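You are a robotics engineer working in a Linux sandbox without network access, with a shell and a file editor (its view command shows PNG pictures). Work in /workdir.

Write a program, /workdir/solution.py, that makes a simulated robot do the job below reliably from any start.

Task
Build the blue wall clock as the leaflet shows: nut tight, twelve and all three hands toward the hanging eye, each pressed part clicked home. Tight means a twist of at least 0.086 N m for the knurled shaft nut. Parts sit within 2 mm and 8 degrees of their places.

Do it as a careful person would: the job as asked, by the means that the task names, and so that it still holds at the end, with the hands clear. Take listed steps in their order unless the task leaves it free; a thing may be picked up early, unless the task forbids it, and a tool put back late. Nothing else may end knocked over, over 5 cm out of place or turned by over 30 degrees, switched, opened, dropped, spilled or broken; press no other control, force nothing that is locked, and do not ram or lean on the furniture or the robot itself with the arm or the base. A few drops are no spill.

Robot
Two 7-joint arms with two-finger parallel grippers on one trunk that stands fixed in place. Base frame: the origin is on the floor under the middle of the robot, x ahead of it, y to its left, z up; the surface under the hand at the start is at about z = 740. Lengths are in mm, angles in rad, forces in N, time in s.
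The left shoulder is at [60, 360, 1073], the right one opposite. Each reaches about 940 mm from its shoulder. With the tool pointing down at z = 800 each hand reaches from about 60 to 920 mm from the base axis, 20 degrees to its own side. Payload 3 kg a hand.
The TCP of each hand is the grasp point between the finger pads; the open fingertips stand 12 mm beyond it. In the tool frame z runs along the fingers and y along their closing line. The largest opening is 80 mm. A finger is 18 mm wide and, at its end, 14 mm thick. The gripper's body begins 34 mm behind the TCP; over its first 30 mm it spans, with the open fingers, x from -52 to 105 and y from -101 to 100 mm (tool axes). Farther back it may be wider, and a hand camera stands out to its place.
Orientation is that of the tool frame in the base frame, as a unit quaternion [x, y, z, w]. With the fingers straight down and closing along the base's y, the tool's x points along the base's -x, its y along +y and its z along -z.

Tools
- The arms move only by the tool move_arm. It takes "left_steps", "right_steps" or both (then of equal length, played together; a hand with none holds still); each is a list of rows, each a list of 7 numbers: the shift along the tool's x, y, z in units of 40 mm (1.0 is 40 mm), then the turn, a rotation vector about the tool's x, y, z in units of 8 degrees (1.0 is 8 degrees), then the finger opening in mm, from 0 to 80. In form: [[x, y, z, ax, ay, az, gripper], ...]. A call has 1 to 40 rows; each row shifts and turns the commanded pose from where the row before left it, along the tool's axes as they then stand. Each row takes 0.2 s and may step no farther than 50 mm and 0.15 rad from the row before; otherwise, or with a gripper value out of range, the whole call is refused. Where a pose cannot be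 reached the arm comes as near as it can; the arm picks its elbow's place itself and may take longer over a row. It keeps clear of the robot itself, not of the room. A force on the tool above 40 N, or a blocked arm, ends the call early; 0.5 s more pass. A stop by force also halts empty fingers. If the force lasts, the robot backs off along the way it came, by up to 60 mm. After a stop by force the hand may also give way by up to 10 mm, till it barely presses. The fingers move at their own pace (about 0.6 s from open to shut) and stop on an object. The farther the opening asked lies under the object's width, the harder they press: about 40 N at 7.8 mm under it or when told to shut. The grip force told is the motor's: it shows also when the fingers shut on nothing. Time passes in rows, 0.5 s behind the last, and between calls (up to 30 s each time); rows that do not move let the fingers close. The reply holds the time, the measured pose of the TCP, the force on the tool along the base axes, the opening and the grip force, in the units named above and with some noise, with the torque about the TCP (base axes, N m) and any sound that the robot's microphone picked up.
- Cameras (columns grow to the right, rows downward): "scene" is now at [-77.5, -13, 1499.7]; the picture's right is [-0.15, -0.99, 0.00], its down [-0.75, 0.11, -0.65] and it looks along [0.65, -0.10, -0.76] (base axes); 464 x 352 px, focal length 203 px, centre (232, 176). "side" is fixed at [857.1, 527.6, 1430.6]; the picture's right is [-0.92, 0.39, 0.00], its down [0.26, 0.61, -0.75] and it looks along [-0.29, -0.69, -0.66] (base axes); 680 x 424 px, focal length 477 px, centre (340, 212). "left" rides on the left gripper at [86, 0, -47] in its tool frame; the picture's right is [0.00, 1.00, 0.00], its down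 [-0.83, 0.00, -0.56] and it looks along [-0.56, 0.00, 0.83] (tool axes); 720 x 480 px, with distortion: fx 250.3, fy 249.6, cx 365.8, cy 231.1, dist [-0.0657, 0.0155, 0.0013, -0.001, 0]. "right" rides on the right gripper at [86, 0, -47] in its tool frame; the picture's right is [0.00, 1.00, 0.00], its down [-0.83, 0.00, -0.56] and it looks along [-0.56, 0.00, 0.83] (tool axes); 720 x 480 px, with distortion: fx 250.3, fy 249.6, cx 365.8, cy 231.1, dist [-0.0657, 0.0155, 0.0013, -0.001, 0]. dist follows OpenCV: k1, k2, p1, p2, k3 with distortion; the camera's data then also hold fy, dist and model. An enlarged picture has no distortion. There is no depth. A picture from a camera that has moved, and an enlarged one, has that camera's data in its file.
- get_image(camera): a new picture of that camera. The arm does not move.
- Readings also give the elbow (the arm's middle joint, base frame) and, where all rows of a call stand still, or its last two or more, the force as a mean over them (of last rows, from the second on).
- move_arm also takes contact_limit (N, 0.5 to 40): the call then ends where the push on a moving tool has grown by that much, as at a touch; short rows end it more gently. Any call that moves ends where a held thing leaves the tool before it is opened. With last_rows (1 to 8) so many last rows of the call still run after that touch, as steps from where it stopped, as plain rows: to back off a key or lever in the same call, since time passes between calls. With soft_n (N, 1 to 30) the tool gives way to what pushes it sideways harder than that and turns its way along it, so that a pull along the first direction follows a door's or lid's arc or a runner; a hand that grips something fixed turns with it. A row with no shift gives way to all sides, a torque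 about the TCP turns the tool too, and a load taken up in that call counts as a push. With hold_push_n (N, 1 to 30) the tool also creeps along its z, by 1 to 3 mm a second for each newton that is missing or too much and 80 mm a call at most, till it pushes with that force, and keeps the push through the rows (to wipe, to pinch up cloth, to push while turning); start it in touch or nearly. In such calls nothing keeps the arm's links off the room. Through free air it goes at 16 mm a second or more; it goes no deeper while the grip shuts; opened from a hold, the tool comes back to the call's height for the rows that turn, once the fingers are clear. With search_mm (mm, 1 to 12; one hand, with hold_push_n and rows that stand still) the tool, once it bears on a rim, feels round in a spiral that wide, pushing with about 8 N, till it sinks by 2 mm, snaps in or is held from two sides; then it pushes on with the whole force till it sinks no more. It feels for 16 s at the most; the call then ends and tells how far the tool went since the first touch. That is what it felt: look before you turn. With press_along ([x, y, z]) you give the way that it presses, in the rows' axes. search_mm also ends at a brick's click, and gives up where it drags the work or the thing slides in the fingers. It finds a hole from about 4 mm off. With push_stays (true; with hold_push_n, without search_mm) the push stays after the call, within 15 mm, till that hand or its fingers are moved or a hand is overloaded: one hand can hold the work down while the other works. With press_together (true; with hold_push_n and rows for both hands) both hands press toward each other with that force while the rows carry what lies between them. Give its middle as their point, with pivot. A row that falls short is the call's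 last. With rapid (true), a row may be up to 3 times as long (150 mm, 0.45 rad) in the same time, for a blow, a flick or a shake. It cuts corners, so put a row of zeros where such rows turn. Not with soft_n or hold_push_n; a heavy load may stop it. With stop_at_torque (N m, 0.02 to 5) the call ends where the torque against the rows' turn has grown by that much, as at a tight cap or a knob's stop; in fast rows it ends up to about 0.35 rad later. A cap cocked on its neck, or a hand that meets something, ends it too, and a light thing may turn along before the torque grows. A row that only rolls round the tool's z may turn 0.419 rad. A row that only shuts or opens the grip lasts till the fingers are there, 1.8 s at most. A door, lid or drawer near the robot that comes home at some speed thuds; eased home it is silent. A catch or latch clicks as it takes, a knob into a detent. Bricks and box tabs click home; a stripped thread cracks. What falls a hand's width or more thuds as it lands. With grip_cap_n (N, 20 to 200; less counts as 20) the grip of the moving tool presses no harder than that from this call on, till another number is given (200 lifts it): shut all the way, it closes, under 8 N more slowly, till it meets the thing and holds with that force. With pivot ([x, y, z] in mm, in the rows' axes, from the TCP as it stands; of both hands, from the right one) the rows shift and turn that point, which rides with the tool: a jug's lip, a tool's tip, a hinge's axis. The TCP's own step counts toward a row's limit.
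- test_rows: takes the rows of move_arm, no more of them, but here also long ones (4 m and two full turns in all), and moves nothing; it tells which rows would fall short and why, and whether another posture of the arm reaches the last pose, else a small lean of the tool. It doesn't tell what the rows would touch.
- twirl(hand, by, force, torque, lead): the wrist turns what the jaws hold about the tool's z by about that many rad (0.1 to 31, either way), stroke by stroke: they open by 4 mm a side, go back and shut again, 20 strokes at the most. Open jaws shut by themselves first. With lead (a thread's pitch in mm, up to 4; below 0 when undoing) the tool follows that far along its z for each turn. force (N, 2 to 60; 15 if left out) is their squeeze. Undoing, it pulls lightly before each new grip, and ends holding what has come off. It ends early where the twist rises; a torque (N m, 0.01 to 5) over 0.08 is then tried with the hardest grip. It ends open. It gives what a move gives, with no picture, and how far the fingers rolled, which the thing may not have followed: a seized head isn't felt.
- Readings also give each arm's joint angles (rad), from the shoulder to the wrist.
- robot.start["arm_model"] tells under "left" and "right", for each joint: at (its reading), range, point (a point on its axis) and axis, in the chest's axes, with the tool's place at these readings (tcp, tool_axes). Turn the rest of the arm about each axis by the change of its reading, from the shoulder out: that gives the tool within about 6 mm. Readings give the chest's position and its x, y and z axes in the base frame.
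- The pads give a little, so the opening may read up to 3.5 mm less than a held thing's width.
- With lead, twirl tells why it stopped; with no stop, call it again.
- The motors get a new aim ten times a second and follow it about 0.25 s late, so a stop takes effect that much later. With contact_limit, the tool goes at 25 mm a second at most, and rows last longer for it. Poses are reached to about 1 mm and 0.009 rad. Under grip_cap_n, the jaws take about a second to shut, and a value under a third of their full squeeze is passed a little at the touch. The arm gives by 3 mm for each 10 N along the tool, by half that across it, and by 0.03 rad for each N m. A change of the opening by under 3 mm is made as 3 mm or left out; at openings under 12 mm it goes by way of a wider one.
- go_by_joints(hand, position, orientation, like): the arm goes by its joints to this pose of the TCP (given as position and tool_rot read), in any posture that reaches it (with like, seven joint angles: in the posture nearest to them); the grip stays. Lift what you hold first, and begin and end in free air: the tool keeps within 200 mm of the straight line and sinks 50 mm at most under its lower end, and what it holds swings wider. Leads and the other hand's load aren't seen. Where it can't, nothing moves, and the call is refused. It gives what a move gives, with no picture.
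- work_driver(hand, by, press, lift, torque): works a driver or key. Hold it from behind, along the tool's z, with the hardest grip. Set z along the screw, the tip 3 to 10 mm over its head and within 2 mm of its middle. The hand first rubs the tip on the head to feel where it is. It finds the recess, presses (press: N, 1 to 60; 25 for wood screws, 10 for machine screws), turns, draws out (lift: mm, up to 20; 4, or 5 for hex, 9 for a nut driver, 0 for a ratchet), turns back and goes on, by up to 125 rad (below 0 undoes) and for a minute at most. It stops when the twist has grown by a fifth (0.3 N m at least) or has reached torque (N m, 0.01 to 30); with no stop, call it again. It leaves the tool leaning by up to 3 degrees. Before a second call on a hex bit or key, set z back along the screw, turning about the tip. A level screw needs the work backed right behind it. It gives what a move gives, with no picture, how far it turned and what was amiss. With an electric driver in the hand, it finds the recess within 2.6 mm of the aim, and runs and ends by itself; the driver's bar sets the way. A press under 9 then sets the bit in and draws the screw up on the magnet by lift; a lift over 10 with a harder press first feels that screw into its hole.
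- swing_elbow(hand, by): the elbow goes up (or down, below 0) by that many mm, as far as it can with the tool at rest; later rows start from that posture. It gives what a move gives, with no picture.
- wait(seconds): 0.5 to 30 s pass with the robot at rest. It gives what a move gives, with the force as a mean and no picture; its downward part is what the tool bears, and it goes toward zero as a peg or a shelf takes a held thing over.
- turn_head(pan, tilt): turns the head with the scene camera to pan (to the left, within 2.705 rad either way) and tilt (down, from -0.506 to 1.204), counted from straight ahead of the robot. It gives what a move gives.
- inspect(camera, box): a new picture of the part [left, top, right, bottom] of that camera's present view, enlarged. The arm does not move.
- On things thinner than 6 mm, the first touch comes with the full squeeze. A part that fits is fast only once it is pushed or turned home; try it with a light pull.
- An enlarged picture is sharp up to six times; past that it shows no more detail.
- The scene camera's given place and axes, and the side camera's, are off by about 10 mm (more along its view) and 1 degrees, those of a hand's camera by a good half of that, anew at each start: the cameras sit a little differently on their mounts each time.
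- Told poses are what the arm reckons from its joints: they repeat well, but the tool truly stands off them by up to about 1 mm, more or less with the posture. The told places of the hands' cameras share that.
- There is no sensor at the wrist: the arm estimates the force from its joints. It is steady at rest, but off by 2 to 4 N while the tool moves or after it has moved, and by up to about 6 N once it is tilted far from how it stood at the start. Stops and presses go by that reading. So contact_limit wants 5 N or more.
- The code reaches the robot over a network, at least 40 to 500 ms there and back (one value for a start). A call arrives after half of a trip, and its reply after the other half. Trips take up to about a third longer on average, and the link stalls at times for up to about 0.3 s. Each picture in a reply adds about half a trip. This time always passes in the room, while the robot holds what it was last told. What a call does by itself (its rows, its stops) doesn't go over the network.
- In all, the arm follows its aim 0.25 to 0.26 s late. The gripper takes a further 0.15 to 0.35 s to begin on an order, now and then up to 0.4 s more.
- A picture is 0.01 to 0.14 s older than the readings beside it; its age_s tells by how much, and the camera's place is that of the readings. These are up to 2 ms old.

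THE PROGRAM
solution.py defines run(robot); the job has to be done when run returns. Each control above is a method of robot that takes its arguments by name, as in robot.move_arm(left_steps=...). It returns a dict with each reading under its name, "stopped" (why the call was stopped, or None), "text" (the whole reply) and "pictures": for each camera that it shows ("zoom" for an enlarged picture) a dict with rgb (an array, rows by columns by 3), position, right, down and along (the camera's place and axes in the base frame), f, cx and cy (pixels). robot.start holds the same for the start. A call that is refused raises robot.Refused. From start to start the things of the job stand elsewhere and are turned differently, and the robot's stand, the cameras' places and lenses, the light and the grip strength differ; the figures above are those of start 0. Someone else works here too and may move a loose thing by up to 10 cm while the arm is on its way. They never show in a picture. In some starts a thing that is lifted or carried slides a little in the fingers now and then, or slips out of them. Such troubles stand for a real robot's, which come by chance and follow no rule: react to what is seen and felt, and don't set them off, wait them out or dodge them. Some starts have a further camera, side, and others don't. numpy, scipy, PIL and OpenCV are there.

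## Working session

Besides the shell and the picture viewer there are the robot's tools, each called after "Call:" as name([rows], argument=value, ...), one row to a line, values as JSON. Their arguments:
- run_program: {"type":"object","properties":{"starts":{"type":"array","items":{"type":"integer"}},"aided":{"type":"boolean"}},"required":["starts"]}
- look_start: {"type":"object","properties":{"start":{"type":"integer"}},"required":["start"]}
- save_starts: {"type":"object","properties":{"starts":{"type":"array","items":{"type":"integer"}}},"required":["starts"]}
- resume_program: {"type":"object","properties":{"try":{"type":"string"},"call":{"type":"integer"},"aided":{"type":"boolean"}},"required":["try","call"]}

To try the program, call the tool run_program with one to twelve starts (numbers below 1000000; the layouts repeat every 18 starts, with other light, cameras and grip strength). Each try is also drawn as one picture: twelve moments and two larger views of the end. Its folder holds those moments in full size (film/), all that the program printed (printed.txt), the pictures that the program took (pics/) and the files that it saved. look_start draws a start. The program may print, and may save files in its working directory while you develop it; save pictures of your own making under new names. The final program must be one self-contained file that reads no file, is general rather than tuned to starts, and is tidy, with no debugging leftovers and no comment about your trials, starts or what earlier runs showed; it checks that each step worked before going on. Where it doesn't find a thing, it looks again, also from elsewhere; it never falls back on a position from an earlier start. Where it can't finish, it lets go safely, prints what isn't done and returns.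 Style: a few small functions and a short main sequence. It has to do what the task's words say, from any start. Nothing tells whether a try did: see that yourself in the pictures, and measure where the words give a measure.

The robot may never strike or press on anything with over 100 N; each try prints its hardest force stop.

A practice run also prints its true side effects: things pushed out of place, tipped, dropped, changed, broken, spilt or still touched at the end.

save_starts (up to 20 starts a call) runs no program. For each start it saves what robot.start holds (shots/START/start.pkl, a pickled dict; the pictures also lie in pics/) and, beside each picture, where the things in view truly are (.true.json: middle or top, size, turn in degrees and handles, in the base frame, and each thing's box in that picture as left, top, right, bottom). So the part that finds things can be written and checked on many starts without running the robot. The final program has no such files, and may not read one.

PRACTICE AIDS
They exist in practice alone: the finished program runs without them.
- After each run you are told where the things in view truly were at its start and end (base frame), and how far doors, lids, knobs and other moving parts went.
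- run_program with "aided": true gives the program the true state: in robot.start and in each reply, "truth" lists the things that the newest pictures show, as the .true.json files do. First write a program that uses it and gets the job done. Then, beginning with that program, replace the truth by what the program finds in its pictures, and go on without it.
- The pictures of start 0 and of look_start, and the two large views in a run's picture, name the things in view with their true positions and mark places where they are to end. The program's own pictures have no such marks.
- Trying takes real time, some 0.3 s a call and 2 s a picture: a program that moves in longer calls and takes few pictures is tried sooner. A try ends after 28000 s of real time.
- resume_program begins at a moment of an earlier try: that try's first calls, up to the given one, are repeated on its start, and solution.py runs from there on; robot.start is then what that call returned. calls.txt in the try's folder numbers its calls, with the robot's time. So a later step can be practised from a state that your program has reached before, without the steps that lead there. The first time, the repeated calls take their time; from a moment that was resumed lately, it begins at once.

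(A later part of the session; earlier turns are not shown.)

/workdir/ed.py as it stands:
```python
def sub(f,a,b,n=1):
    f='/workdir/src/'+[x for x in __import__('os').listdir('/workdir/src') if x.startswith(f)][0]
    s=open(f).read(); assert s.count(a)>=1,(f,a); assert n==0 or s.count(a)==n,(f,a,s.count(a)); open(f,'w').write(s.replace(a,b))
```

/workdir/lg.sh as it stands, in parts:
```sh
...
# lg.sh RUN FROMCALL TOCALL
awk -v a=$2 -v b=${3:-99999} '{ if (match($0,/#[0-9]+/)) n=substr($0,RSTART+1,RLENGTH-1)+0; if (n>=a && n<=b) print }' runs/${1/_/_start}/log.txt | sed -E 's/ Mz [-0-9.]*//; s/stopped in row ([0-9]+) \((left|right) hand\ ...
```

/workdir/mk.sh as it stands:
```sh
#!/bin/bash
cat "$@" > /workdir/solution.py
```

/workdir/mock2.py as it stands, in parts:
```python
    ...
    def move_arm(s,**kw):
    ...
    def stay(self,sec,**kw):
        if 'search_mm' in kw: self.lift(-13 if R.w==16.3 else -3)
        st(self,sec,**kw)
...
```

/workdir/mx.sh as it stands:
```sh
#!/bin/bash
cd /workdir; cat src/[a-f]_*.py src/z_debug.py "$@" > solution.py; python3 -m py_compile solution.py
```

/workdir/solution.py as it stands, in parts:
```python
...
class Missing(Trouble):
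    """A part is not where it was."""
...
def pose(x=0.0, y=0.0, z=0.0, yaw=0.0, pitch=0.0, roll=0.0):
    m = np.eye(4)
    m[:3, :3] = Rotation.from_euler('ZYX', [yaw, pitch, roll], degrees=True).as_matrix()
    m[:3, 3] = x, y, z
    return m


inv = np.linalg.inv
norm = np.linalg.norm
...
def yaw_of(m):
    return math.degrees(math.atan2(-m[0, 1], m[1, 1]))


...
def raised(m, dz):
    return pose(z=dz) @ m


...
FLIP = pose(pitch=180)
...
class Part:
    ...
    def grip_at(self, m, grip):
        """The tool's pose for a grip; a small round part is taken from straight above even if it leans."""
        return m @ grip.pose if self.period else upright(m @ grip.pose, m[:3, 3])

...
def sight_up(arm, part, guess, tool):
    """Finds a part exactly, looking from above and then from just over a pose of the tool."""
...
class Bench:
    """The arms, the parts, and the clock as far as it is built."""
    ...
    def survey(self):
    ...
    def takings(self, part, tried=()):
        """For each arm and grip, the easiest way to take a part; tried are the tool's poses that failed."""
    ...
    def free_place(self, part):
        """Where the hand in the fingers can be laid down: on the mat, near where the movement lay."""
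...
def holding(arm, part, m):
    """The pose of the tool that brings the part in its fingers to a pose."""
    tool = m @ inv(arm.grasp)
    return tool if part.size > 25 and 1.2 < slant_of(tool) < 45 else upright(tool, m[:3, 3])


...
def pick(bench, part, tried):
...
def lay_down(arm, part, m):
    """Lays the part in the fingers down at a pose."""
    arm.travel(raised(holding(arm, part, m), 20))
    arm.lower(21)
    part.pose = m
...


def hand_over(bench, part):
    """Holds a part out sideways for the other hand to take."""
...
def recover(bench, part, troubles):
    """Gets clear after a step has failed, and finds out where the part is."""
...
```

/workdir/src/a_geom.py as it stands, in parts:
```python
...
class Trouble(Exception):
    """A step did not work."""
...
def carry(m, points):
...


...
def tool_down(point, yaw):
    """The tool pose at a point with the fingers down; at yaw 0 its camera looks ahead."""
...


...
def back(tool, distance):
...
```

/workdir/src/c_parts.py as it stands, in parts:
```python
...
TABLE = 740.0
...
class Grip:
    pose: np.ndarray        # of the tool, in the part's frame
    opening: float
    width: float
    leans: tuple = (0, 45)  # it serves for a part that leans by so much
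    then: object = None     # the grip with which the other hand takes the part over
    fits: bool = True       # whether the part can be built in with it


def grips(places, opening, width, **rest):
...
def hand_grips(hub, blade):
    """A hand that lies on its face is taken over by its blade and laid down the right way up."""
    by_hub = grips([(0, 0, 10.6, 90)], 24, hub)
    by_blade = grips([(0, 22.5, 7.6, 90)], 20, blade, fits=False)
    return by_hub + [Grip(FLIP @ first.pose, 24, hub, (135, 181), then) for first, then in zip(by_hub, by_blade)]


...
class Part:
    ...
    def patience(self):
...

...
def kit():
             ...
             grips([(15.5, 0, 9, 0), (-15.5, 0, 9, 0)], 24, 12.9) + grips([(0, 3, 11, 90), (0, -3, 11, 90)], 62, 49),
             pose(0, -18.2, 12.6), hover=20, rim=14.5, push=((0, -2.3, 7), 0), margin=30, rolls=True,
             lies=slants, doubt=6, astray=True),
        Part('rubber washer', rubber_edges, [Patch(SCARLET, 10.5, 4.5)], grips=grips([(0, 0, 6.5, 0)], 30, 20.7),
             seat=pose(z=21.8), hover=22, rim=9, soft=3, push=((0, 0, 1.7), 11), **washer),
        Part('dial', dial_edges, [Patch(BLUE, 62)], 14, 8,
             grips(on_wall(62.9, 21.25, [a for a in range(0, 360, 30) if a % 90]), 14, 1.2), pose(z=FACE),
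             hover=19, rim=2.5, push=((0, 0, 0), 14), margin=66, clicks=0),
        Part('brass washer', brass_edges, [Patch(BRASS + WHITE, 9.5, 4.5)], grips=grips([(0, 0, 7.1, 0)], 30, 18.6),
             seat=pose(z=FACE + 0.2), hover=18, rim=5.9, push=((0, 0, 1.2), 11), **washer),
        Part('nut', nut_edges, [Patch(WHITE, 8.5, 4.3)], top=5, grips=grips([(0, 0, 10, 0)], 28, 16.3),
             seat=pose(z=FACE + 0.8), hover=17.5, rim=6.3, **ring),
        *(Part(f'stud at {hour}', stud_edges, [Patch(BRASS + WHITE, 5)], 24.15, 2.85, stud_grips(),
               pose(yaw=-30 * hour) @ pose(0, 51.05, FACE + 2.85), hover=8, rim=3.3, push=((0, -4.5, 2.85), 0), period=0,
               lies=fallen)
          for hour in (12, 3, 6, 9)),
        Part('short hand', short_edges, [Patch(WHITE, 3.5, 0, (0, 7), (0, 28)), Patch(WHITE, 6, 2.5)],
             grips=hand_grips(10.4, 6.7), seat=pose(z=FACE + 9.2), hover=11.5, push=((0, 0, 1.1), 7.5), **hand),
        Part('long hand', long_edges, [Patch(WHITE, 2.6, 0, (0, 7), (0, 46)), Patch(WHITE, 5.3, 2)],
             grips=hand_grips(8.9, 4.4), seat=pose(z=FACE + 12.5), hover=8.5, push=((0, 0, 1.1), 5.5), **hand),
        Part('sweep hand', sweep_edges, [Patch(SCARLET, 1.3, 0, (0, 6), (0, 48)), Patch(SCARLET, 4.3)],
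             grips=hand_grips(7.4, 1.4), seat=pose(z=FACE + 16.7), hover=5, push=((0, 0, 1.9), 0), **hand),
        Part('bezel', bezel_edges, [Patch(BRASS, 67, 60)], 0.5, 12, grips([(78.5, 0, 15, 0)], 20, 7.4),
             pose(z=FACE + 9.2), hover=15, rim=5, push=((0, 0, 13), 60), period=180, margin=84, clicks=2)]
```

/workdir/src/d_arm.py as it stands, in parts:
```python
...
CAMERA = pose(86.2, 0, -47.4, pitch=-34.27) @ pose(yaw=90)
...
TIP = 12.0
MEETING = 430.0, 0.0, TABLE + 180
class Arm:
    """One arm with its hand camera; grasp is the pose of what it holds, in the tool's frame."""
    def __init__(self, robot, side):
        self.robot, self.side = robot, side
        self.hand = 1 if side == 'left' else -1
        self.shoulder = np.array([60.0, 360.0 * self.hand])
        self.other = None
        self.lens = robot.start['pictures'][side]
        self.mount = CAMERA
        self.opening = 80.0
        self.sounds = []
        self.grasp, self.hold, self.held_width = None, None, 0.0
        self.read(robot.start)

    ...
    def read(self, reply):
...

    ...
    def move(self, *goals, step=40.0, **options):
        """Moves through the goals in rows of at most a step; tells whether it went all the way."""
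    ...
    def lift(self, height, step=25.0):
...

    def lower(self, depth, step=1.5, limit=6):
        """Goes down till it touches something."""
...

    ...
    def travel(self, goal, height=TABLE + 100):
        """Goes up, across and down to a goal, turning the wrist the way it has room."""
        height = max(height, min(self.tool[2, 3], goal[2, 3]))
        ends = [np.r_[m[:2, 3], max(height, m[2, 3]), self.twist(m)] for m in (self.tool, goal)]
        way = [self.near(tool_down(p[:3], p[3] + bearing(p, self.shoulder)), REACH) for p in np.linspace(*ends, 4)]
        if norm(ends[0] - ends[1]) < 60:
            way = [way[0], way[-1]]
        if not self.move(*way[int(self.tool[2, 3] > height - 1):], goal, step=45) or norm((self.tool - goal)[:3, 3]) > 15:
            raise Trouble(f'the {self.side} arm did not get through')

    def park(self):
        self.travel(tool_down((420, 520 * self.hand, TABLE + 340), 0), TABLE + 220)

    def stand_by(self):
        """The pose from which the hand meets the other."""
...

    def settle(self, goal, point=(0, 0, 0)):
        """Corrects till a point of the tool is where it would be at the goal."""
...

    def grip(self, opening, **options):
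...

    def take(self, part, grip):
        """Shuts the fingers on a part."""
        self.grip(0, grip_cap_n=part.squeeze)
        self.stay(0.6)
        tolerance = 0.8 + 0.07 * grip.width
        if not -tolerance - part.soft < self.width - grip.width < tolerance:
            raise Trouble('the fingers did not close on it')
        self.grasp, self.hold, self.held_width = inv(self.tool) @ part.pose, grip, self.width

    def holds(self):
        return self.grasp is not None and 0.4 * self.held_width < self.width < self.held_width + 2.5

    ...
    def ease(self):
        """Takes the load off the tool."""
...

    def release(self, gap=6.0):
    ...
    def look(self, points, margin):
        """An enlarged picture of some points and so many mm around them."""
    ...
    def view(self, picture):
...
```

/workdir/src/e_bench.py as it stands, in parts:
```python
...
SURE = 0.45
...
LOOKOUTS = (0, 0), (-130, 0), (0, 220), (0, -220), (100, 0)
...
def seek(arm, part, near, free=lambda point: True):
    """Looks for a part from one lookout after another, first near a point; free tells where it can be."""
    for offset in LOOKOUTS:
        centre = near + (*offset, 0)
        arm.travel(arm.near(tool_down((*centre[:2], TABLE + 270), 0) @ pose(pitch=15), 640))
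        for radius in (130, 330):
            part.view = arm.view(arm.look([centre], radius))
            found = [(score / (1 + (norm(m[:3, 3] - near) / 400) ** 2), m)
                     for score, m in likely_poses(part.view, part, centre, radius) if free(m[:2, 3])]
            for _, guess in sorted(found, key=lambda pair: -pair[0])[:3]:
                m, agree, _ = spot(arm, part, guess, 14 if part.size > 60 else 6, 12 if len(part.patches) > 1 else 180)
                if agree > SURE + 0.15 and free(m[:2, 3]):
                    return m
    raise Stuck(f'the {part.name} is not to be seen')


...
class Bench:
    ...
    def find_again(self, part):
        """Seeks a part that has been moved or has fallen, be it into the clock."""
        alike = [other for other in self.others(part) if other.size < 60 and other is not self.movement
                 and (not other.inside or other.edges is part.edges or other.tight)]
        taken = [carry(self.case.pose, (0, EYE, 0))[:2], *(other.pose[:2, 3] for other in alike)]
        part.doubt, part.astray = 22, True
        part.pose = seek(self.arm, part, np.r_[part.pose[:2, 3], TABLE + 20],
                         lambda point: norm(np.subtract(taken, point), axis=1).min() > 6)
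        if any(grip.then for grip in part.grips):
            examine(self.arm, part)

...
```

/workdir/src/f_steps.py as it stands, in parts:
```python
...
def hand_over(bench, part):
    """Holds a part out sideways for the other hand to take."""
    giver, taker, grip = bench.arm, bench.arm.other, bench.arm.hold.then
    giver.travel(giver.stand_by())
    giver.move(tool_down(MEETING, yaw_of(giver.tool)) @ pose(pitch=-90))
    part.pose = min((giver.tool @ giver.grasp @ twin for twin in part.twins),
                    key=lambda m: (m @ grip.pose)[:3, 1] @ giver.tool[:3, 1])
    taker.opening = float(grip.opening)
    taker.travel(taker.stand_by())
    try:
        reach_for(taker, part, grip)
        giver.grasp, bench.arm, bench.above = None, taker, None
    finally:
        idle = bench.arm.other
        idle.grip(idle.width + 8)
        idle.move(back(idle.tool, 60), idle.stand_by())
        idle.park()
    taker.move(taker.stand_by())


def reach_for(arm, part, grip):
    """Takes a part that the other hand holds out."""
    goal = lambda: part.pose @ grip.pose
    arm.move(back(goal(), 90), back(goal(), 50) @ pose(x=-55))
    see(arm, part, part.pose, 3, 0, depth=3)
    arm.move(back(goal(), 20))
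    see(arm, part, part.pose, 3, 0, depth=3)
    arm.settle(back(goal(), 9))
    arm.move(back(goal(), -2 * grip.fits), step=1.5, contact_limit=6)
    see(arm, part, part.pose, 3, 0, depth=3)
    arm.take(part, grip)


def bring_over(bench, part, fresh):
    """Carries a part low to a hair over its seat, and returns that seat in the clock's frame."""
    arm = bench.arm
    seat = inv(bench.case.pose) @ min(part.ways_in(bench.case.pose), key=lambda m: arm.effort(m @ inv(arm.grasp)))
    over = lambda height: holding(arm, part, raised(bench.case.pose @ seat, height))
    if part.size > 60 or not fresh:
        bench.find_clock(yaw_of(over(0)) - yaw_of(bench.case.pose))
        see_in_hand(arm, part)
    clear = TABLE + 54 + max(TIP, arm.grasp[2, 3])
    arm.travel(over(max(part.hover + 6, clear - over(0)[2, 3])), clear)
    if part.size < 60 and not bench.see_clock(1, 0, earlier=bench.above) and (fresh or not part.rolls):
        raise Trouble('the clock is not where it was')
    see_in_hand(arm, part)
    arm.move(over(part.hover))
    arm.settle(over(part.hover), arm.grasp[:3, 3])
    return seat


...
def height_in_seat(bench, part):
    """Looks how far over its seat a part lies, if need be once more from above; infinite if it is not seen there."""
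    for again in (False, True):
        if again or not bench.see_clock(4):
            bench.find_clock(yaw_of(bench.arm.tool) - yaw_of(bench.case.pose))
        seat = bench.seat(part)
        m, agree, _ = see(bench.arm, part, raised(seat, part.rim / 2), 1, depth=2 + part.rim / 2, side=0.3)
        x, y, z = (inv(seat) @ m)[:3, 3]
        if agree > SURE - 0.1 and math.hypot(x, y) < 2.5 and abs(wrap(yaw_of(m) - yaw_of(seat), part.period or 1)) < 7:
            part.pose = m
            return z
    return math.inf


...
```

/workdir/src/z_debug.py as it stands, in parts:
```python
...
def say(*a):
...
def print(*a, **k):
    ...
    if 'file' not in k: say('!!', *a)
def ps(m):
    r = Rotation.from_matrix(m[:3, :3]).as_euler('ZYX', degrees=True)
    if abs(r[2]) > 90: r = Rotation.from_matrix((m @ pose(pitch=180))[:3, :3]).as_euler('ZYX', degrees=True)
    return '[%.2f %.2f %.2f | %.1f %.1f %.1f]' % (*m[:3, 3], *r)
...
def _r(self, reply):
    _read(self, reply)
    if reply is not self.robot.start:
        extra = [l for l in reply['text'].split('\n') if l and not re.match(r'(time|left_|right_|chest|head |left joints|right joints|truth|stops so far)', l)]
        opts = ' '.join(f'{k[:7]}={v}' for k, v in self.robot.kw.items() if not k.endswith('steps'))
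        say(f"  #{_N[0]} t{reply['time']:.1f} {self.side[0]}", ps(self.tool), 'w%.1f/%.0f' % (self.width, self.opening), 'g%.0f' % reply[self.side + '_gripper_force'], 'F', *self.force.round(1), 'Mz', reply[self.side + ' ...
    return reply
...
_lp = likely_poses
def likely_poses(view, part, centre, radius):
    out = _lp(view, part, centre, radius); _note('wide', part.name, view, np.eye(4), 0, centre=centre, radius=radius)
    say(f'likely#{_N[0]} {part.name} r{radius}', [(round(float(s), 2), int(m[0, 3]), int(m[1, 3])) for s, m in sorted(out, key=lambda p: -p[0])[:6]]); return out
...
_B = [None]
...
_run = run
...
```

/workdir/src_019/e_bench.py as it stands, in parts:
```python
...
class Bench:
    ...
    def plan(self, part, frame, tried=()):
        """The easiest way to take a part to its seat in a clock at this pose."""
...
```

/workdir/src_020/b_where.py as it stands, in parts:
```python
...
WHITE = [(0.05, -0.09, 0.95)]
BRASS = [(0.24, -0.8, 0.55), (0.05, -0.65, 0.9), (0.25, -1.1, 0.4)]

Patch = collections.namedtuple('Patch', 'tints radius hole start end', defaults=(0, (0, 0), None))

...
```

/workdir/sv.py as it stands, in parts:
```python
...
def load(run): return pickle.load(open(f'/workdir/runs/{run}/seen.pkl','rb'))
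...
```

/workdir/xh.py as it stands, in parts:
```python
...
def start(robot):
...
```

```bash
cd /workdir && cat y4.py; grep -h "PINCH\|pinch" runs/020_start{3,7}/log.txt runs/020_start{3,7}/printed.txt | cut -c1-200 | head -40
```

```text
def which(robot):
    for k in range(18):
        s = pickle.load(open(f'/workdir/shots/{k}/start.pkl', 'rb'))
        if np.allclose(s['left_position'], robot.start['left_position'], atol=.3) and np.allclose(s['right_position'], robot.start['right_position'], atol=.3): return k

def free_spot(bench, robot, taken=()):
    boards = [t for t in robot.start['truth'] if t['name'] == 'washer board']
    def room(p):
        r = min(norm(p - o.pose[:2, 3]) - max(o.margin, o.size + 5) for o in bench.parts)
        for t in boards:
            q = np.abs(carry(inv(pose(*t['centre'], t['yaw'])), (*p, 0))[:2]) - np.array(t['size'][:2]) / 2
            r = min(r, norm(q.clip(0)))
        return min([r] + [norm(p - q) - 20 for q in taken])
    return max((np.array(p, float) for p in itertools.product(range(520, 740, 10), range(-60, 330, 10))), key=room)

def pinches(robot, k):
    bench = Bench(robot); bench.survey(); P = {p.name: p for p in bench.parts}; taken = []
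    variants = [(5, 0, 20), (12, 0, 20), (5, 0, 200), (0, 0, 20), (5, 10, 20), (5, 22, 20), (20, 0, 20), (5, 10, 200), (5, 0, 20), (12, 22, 200)]
    for name in ('brass washer', 'rubber washer')[::1 if k == 3 else -1]:
        part = P[name]; spot_ = free_spot(bench, robot, taken); taken.append(spot_); say('SPOT', spot_)
        plan = [p for p in bench.takings(part) if p.arm.side == 'left'][0]; grab(bench, part, plan); arm = plan.arm
        arm.lift(9, step=3)
        def down():
            arm.travel(raised(holding(arm, part, pose(*spot_, TABLE)), 14), TABLE + 66); arm.lower(15); arm.release()
            part.pose = pose(*spot_, TABLE + .5)
        down()
        for push, tilt, cap in variants:
            try:
                plan = [p for p in bench.takings(part) if p.arm is arm][0]
                arm.opening = 30.0; part.pose = sight_up(arm, part, plan)
                goal = tool_down(part.pose[:3, 3], yaw_of(part.pose)) @ pose(pitch=tilt) @ pose(5.5 * np.sign(tilt), 0, -TIP)
                arm.move(raised(goal, 10)); arm.settle(raised(goal, 8)); arm.lower(11, 1.5, 6)
                if push: arm.stay(1, hold_push_n=push)
                else: arm.ease()
                z0 = arm.tool[2, 3]
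                arm.grip(0, grip_cap_n=cap); arm.stay(.6); w0 = arm.width; z1 = arm.tool[2, 3]
                g = inv(arm.tool) @ part.pose
                arm.ease(); arm.lift(9, step=3); w1 = arm.width; arm.lift(20); w2 = arm.width
                here = arm.tool; arm.move(pose(-30, 0, 30) @ here, here, pose(0, 30, 20) @ here, here); arm.stay(1)
                say('PINCH', name, (push, tilt, cap), 'width', w0, w1, w2, arm.width, 'z', z0, z1, 'grasp', g[:3, 3])
                if arm.width > 10:
                    arm.grasp, arm.held_width = g, arm.width; see_in_hand(arm, part); down()
                else:
                    arm.grip(30)
            except Trouble as e:
                say('pinch trouble', e); arm.grasp = None; arm.release()
                try: bench.find_again(part); part.doubt = 0
                except Stuck: break
        part.inside = True
    withdraw(bench)

def main(robot):
    k = which(robot); say('START', k)
    pinches(robot, k) if k in (3, 7) else _run(robot)
PINCH brass washer (5, 0, 20) width 18.7 7.7 0.0 0.0 z 752.6 752.6 grasp [ 0.8  -0.22 12.01]
PINCH brass washer (12, 0, 20) width 18.7 8.4 0.0 0.0 z 752.4 752.3 grasp [ 2.32 -0.32 11.58]
PINCH brass washer (5, 0, 200) width 18.5 0.0 0.0 0.0 z 752.4 752.1 grasp [ 0.76  0.2  11.24]
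PINCH brass washer (0, 0, 20) width 18.7 0.0 0.0 0.0 z 752.3 752.3 grasp [ 0.04  0.28 12.05]
PINCH brass washer (5, 10, 20) width 18.5 7.7 0.0 0.0 z 753.9 753.7 grasp [-5.17  0.53 12.69]
PINCH brass washer (5, 22, 20) width 18.7 0.0 0.0 0.0 z 754.9 754.9 grasp [-6.2   0.07 12.94]
PINCH brass washer (20, 0, 20) width 18.7 0.0 0.0 0.0 z 752.6 752.5 grasp [ 1.86  0.79 12.14]
PINCH brass washer (5, 10, 200) width 18.2 0.0 0.0 0.0 z 753.7 753.7 grasp [-5.61  0.66 12.54]
PINCH brass washer (5, 0, 20) width 18.7 7.9 0.0 0.0 z 752.5 752.5 grasp [ 1.15  0.33 12.13]
PINCH brass washer (12, 22, 200) width 18.2 0.0 0.0 0.0 z 754.9 754.9 grasp [-5.95  0.35 13.14]
PINCH rubber washer (5, 0, 20) width 17.5 17.3 17.3 17.3 z 752.5 752.4 grasp [ 0.56  0.25 12.17]
PINCH rubber washer (12, 0, 20) width 17.3 17.0 17.0 17.0 z 752.4 752.5 grasp [ 1.07  0.21 11.65]
PINCH rubber washer (5, 0, 200) width 16.1 16.1 16.1 16.1 z 752.4 752.4 grasp [-0.55  0.17 11.88]
PINCH rubber washer (0, 0, 20) width 17.0 17.0 17.0 17.0 z 752.3 752.3 grasp [ 0.53 -0.33 11.69]
PINCH rubber washer (5, 10, 20) width 17.0 17.0 17.0 17.0 z 753.6 753.6 grasp [-5.59  0.22 12.36]
PINCH rubber washer (5, 22, 20) width 16.8 16.8 16.8 16.8 z 754.9 754.6 grasp [-5.79 -0.33 12.63]
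pinch trouble it has left the fingers
PINCH rubber washer (20, 0, 20) width 17.3 17.3 17.3 17.3 z 752.6 752.3 grasp [ 1.14  0.66 11.38]
PINCH rubber washer (5, 10, 200) width 15.6 15.6 15.6 15.6 z 753.7 753.7 grasp [-5.26 -1.03 12.48]
PINCH rubber washer (5, 0, 20) width 17.5 17.3 17.3 17.3 z 752.3 752.3 grasp [ 0.54  0.45 11.76]
PINCH rubber washer (12, 22, 200) width 15.6 15.6 15.6 15.6 z 754.7 754.7 grasp [-6.15 -0.19 12.74]
PINCH rubber washer (5, 0, 20) width 17.3 17.3 17.3 17.3 z 752.6 752.6 grasp [ 0.26  0.27 12.19]
PINCH rubber washer (12, 0, 20) width 17.3 17.0 17.0 17.0 z 752.7 752.7 grasp [ 1.03  0.81 12.05]
PINCH rubber washer (5, 0, 200) width 15.6 15.6 15.6 15.6 z 752.5 752.5 grasp [-0.03  1.42 11.86]
PINCH rubber washer (0, 0, 20) width 17.0 17.0 17.0 17.0 z 752.5 752.6 grasp [ 1.000e-02 -1.000e-02  1.218e+01]
PINCH rubber washer (5, 10, 20) width 17.3 17.3 17.3 17.3 z 753.8 753.8 grasp [-5.58  0.62 12.57]
PINCH rubber washer (5, 22, 20) width 0.0 0.0 0.0 0.0 z 754.6 756.7 grasp [-5.81  0.29 15.51]
PINCH rubber washer (20, 0, 20) width 17.3 17.0 17.0 17.0 z 752.4 752.5 grasp [ 1.2   0.26 11.79]
PINCH rubber washer (5, 10, 200) width 15.6 15.6 15.6 15.6 z 753.8 753.8 grasp [-5.34 -0.73 12.55]
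PINCH rubber washer (5, 0, 20) width 17.0 17.0 17.0 17.0 z 752.6 752.6 grasp [ 0.32  0.12 12.4 ]
PINCH rubber washer (12, 22, 200) width 15.3 15.3 15.3 15.3 z 755.0 754.8 grasp [-4.44  0.86 12.85]
pinch trouble the left arm did not get through
pinch trouble it is not where it was
pinch trouble it is not where it was
pinch trouble it is not where it was
pinch trouble it is not where it was
pinch trouble it is not where it was
pinch trouble it is not where it was
pinch trouble it is not where it was
pinch trouble it is not where it was
```

```bash
cd /workdir && cp -r src src_021 && python3 - <<'E'
from ed import sub
sub('b_w', "BRASS = [(0.24, -0.8, 0.55), (0.05, -0.65, 0.9), (0.25, -1.1, 0.4)]\n",
 "BRASS = [(0.24, -0.8, 0.55), (0.05, -0.65, 0.9), (0.25, -1.1, 0.4)]\nSHINY = BRASS + [(0.27, -0.8, 0.1), (0.35, -0.95, -0.35), (0.02, -0.35, 1.05)]\n")
sub('c_p', "Patch(BRASS + WHITE, 9.5, 4.5)", "Patch(SHINY, 9.5, 4.5)")
sub('c_p', "Patch(BRASS + WHITE, 5)", "Patch(SHINY, 4.5)")
sub('c_p', "    fits: bool = True       # whether the part can be built in with it\n",
 "    fits: bool = True       # whether the part can be built in with it\n    shut: float = 0.0       # the opening asked while it holds\n")
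sub('c_p', "20, blade, fits=False)", "20, blade, fits=False, shut=max(0.0, blade - 1.1))")
sub('c_p', "hand_grips(10.4, 6.7)", "hand_grips(10.4, 6.9)")
sub('c_p', "hand_grips(8.9, 4.4)", "hand_grips(8.9, 5.1)")
sub('c_p', "hand_grips(7.4, 1.4)", "hand_grips(7.4, 0.6)")
sub('d_', "self.grip(0, grip_cap_n=part.squeeze)", "self.grip(grip.shut, grip_cap_n=part.squeeze)")
sub('d_', "return self.grasp is not None and 0.4 * self.held_width < self.width < self.held_width + 2.5",
 "return self.grasp is not None and -max(0.6, 0.6 * self.held_width) < self.width - self.held_width < 2.5")
sub('d_', "        self.mount = CAMERA\n", "        self.mount = CAMERA\n        self.posture = list(robot.start[f'{side}_joint angles'])\n        self.aside = tool_down((420, 520 * self.hand, TABLE + 340), 0)\n")
sub('d_', "            raise Trouble(f'the {self.side} arm did not get through')", "            self.unwind()\n            raise Trouble(f'the {self.side} arm did not get through')")
sub('d_', "        self.travel(tool_down((420, 520 * self.hand, TABLE + 340), 0), TABLE + 220)\n",
'''        self.travel(self.aside, TABLE + 220)

    def unwind(self):
        """Goes aside by the joints, back into the posture that the arm began in."""
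        self.lift(max(0.0, MEETING[2] - self.tool[2, 3]))
        with contextlib.suppress(self.robot.Refused):
            self.read(self.robot.go_by_joints(hand=self.side, position=self.aside[:3, 3].tolist(),
                                              orientation=[0, 1, 0, 0], like=self.posture))
''')
sub('e_', '''    for offset in LOOKOUTS:
        centre''', '''    best, strictness = (0, None, None), 0.2 * bool(part.patience())
    for offset in LOOKOUTS:
        centre''')
sub('e_', '''            part.view = arm.view(arm.look([centre], radius))
''', '''            view = arm.view(arm.look([centre], radius))
''')
sub('e_', "likely_poses(part.view, part,", "likely_poses(view, part,")
sub('e_', "[:3]:\n                m, agree", "[:4]:\n                m, agree")
sub('e_', '''                if agree > SURE + 0.15 and free(m[:2, 3]):
                    return m
''', '''                if agree > best[0] and free(m[:2, 3]):
                    best = agree, m, view
                if best[0] > SURE + 0.15 + max(0, strictness):
                    part.view = best[2]
                    return best[1]
                strictness -= 0.02
''')
sub('e_', "        part.doubt, part.astray = 22, True\n", "        taken += list(carry(self.parts[-1].pose, self.parts[-1].outline)[:, :2]) * (part.size < 20)\n        part.doubt, part.astray = 22, True\n")
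sub('f_', '''        idle.grip(idle.width + 8)
        idle.move(back(idle.tool, 60), idle.stand_by())
        idle.park()
    taker.move(taker.stand_by())
''', '''        idle.grip(24)
        for arm in (idle, bench.arm):
            arm.move(back(arm.tool, 60), arm.stand_by())
            arm.unwind()
''')
sub('f_', '''    try:
        reach_for(taker, part, grip)
''', '''    try:
        taker.move(back(part.pose @ grip.pose, 90), back(part.pose @ grip.pose, 20))
        taker.settle(back(part.pose @ grip.pose, 9))
        taker.move(back(part.pose @ grip.pose, -1.5 * grip.fits), step=1.5, contact_limit=6)
        taker.take(part, grip)
''')
s=open('src/f_steps.py').read(); a=s.index('def reach_for'); b=s.index('def bring_over'); open('src/f_steps.py','w').write(s[:a]+s[b:])
sub('z_', "'Mz', reply[self.side + '_moment'][2], opts,", "'Mz', reply[self.side + '_moment'][2], 'Q' + ','.join('%.1f' % q for q in reply[self.side + '_joint angles']), opts,")
sub('z_', "def ps(m):\n", "import warnings; warnings.filterwarnings('ignore', 'Gimbal')\ndef ps(m):\n")
E
sed -i "s|s/ Mz \[-0-9.\]\*//;|s/ Mz [-0-9.]*//; '\"\${Q:+#}\"'s/ Q[-0-9.,]*//\n|" lg.sh; cat lg.sh; grep -n "def hand_over" -A22 src/f_steps.py
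```

```text
#!/bin/bash
# lg.sh RUN FROMCALL TOCALL
awk -v a=$2 -v b=${3:-99999} '{ if (match($0,/#[0-9]+/)) n=substr($0,RSTART+1,RLENGTH-1)+0; if (n>=a && n<=b) print }' runs/${1/_/_start}/log.txt | sed -E 's/ Mz [-0-9.]*//; '"${Q:+#}"'s/ Q[-0-9.,]*//
 s/stopped in row ([0-9]+) \((left|right) hand\): the force on the tool changed by as much as was asked; the commanded pose is now the measured one/TOUCH/; s/; the commanded pose is now the measured one//; s/ moved \[/ d[/; s/ [0-9.]+s$//; s/ +\| *$//; s/([0-9]\.[0-9])0 /\1 /g; s/ t[0-9.]+ / /; s/ -?0\.[0-4] -?0\.[0-4]\]/]/g' | cut -c1-${W:-200}
82:def hand_over(bench, part):
83-    """Holds a part out sideways for the other hand to take."""
84-    giver, taker, grip = bench.arm, bench.arm.other, bench.arm.hold.then
85-    giver.travel(giver.stand_by())
86-    giver.move(tool_down(MEETING, yaw_of(giver.tool)) @ pose(pitch=-90))
87-    part.pose = min((giver.tool @ giver.grasp @ twin for twin in part.twins),
88-                    key=lambda m: (m @ grip.pose)[:3, 1] @ giver.tool[:3, 1])
89-    taker.opening = float(grip.opening)
90-    taker.travel(taker.stand_by())
91-    try:
92-        taker.move(back(part.pose @ grip.pose, 90), back(part.pose @ grip.pose, 20))
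93-        taker.settle(back(part.pose @ grip.pose, 9))
94-        taker.move(back(part.pose @ grip.pose, -1.5 * grip.fits), step=1.5, contact_limit=6)
95-        taker.take(part, grip)
96-        giver.grasp, bench.arm, bench.above = None, taker, None
97-    finally:
98-        idle = bench.arm.other
99-        idle.grip(24)
100-        for arm in (idle, bench.arm):
101-            arm.move(back(arm.tool, 60), arm.stand_by())
102-            arm.unwind()
103-
104-
```

```bash
cd /workdir && cat > y6.py <<'E'

def which(robot):
    for k in range(18):
        s = pickle.load(open(f'/workdir/shots/{k}/start.pkl', 'rb'))
        if np.allclose(s['left_position'], robot.start['left_position'], atol=.3) and np.allclose(s['right_position'], robot.start['right_position'], atol=.3): return k

TRUE = {'stud':'hour stud','short':'short clock hand','long':'long clock hand','sweep':'sweep hand', 'nut': 'knurled shaft nut', 'brass': 'brass shaft washer', 'rubber': 'rubber shaft washer', 'battery': 'clock battery', 'bezel': 'glazed clock bezel'}
def truth(arm, part, near):
    T = [t for t in arm.robot.wait(seconds=.5).get('truth', []) if t['name'] == TRUE.get(part.name.split()[0])]
    if T:
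        t = min(T, key=lambda t: norm(t['centre'] - near)); say('TRUTH', part.name, t['centre'], 'yaw', t['yaw'], 'tilt', t['tilt'], 'in tool', carry(inv(arm.tool), t['centre']))
_take = Arm.take
def take(self, part, grip):
    try: _take(self, part, grip)
    finally:
        if self.tool[2, 3] > 850:
            self.robot.get_image(camera=self.side)
            truth(self, part, part.pose[:3, 3]); say('   believed', ps(part.pose), 'in tool', carry(inv(self.tool), part.pose[:3, 3]))
Arm.take = take

DROP = [None]
_play = Arm.play
def play(self, rows, **options):
    if DROP[0] is not None and self.grasp is not None and sys._getframe(3).f_code.co_name == 'travel':
        k = min(len(rows) - 1, int(len(rows) * DROP[0])); DROP[0] = None; say('INJECT drop at row', k, 'of', len(rows))
        rows = [[*map(float, row), self.opening if i < k else min(80., self.width + 8)] for i, row in enumerate(rows[:k + 3])]
        self.read(self.robot.move_arm(**{f'{self.side}_steps': rows}, **options)); self.opening = rows[-1][-1]
        raise Missing('injected')
    return _play(self, rows, **options)
Arm.play = play

def upset(bench, part, how):
    pick(bench, part, []); arm = bench.arm
    if how == 'flip':
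        g = [g for g in part.grips if g.then and np.allclose(g.pose, FLIP @ arm.hold.pose)][0].then
        arm.hold = dataclasses.replace(arm.hold, then=dataclasses.replace(g, pose=FLIP @ g.pose))
        hand_over(bench, part); arm = bench.arm
        arm.grasp = arm.grasp @ FLIP; m = bench.free_place(part); arm.grasp = arm.grasp @ FLIP
        lay_down(arm, part, m @ FLIP)
    else:
        m = bench.free_place(part); t = raised(holding(arm, part, m), 38)
        arm.travel(t); arm.move(t @ pose(pitch=how[1])); arm.stay(.4); arm.grasp = None; arm.grip(arm.width + 6); part.pose = m; arm.move(raised(t, 30))
    recover(bench, part, [Missing()])

def pinches(bench, part):
    pick(bench, part, []); arm = bench.arm; m = raised(bench.free_place(part), -1)
    lay_down(arm, part, m)
    for shut, push in [(19.2, 5), (19.2, 12), (18.7, 5), (19.6, 5), (18.2, 5), (19.0, 20), (19.4, 12), (18.9, 0)]:
        arm.opening = 30.0; t = min((p for p in bench.takings(part) if p.arm is arm), key=cost_of)
        part.pose = sight_up(arm, part, t.first, part.grip_at(t.first, t.grip))
        goal = tool_down(part.pose[:3, 3], yaw_of(part.pose)) @ pose(0, 0, -TIP)
        arm.move(raised(goal, 10)); arm.settle(raised(goal, 8)); arm.lower(11, 1.5, 6)
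        if push: arm.stay(1, hold_push_n=push)
        else: arm.ease()
        arm.grip(shut); arm.stay(.6); w0 = arm.width; f0 = arm.robot.last[arm.side + '_gripper_force']
        arm.ease(); arm.lift(9, step=3); w1 = arm.width; arm.lift(20)
        here = arm.tool; arm.move(pose(-30, 0, 30) @ here, here); arm.robot.get_image(camera=arm.side)
        say('PINCH', (shut, push), 'width', w0, w1, arm.width, 'force', f0, arm.robot.last[arm.side + '_gripper_force']); truth(arm, part, arm.tool[:3, 3])
        arm.move(raised(goal, 3)); arm.grip(30); arm.lift(20)

PLANS = {3: {'stud at 12': ('tilt', 60), 'stud at 3': ('tilt', 35), 'long hand': 'flip'},
         4: {'stud at 12': ('tilt', 45), 'stud at 6': .3, 'short hand': 'flip', 'sweep hand': 'flip'},
         5: {'brass washer': 'pinch'},
         7: {'nut': .5, 'stud at 12': .8, 'stud at 9': .5, 'sweep hand': 'flip'},
         8: {'stud at 3': .65, 'stud at 6': ('tilt', 70), 'short hand': .5, 'long hand': .8},
         9: {'rubber washer': .7, 'stud at 12': .4, 'stud at 3': .9, 'long hand': 'flip', 'sweep hand': .6}}
def main(robot):
    k = which(robot); say('START', k); plan = PLANS.get(k, {}); inner = build_in
    if k == 5:
        bench = Bench(robot); bench.survey(); globals()['room_needed'] = lambda *a: None; _B[0] = bench
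        return pinches(bench, bench.parts[5])
    def injected(bench, part):
        how = plan.get(part.name)
        try:
            if how is not None: say('TRIAL', part.name, how)
            if isinstance(how, float): DROP[0] = how
            elif how:
                try: upset(bench, part, how)
                except Trouble as e: print('UPSET FAILED', e); recover(bench, part, [e])
            inner(bench, part)
        except (Stuck, Trouble) as e:
            if how is None: raise
            print('GAVE UP', part.name, e); bench.arm.release(); part.inside = True; bench.built.append(part)
    globals()['build_in'] = injected
    _run(robot)
E
./mk.sh src/[a-f]_*.py && timeout 500 python3 mock2.py 0 3 && ./mx.sh y6.py && python3 -c "
import ast;ast.parse(open('solution.py').read())"; grep -n "def move" -A12 src/d_arm.py | tail -3; rm -f log.txt
```

```text
The clock is built.
0 597s 326 calls span 775 cpu 0 movR92 batR59 rubR81 diaL57 braR88 nutR78 stuR81 stuR47 stuL63 DRAG[-40, 20] diaL53 stuL70 shoR66 lonR58 sweR58 bezR56
The clock is built.
3 560s 311 calls span 669 cpu 0 movL55 batL51 rubL50 diaL38 braL51 nutL50 stuL49 stuR50 stuR51 stuR43 shoR52 lonR52 sweR53 bezR50
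59-        return all(self.play(rows[first:first + 40], **options) for first in range(0, len(rows), 40))
60-
61-    def stay(self, seconds, **options):
```

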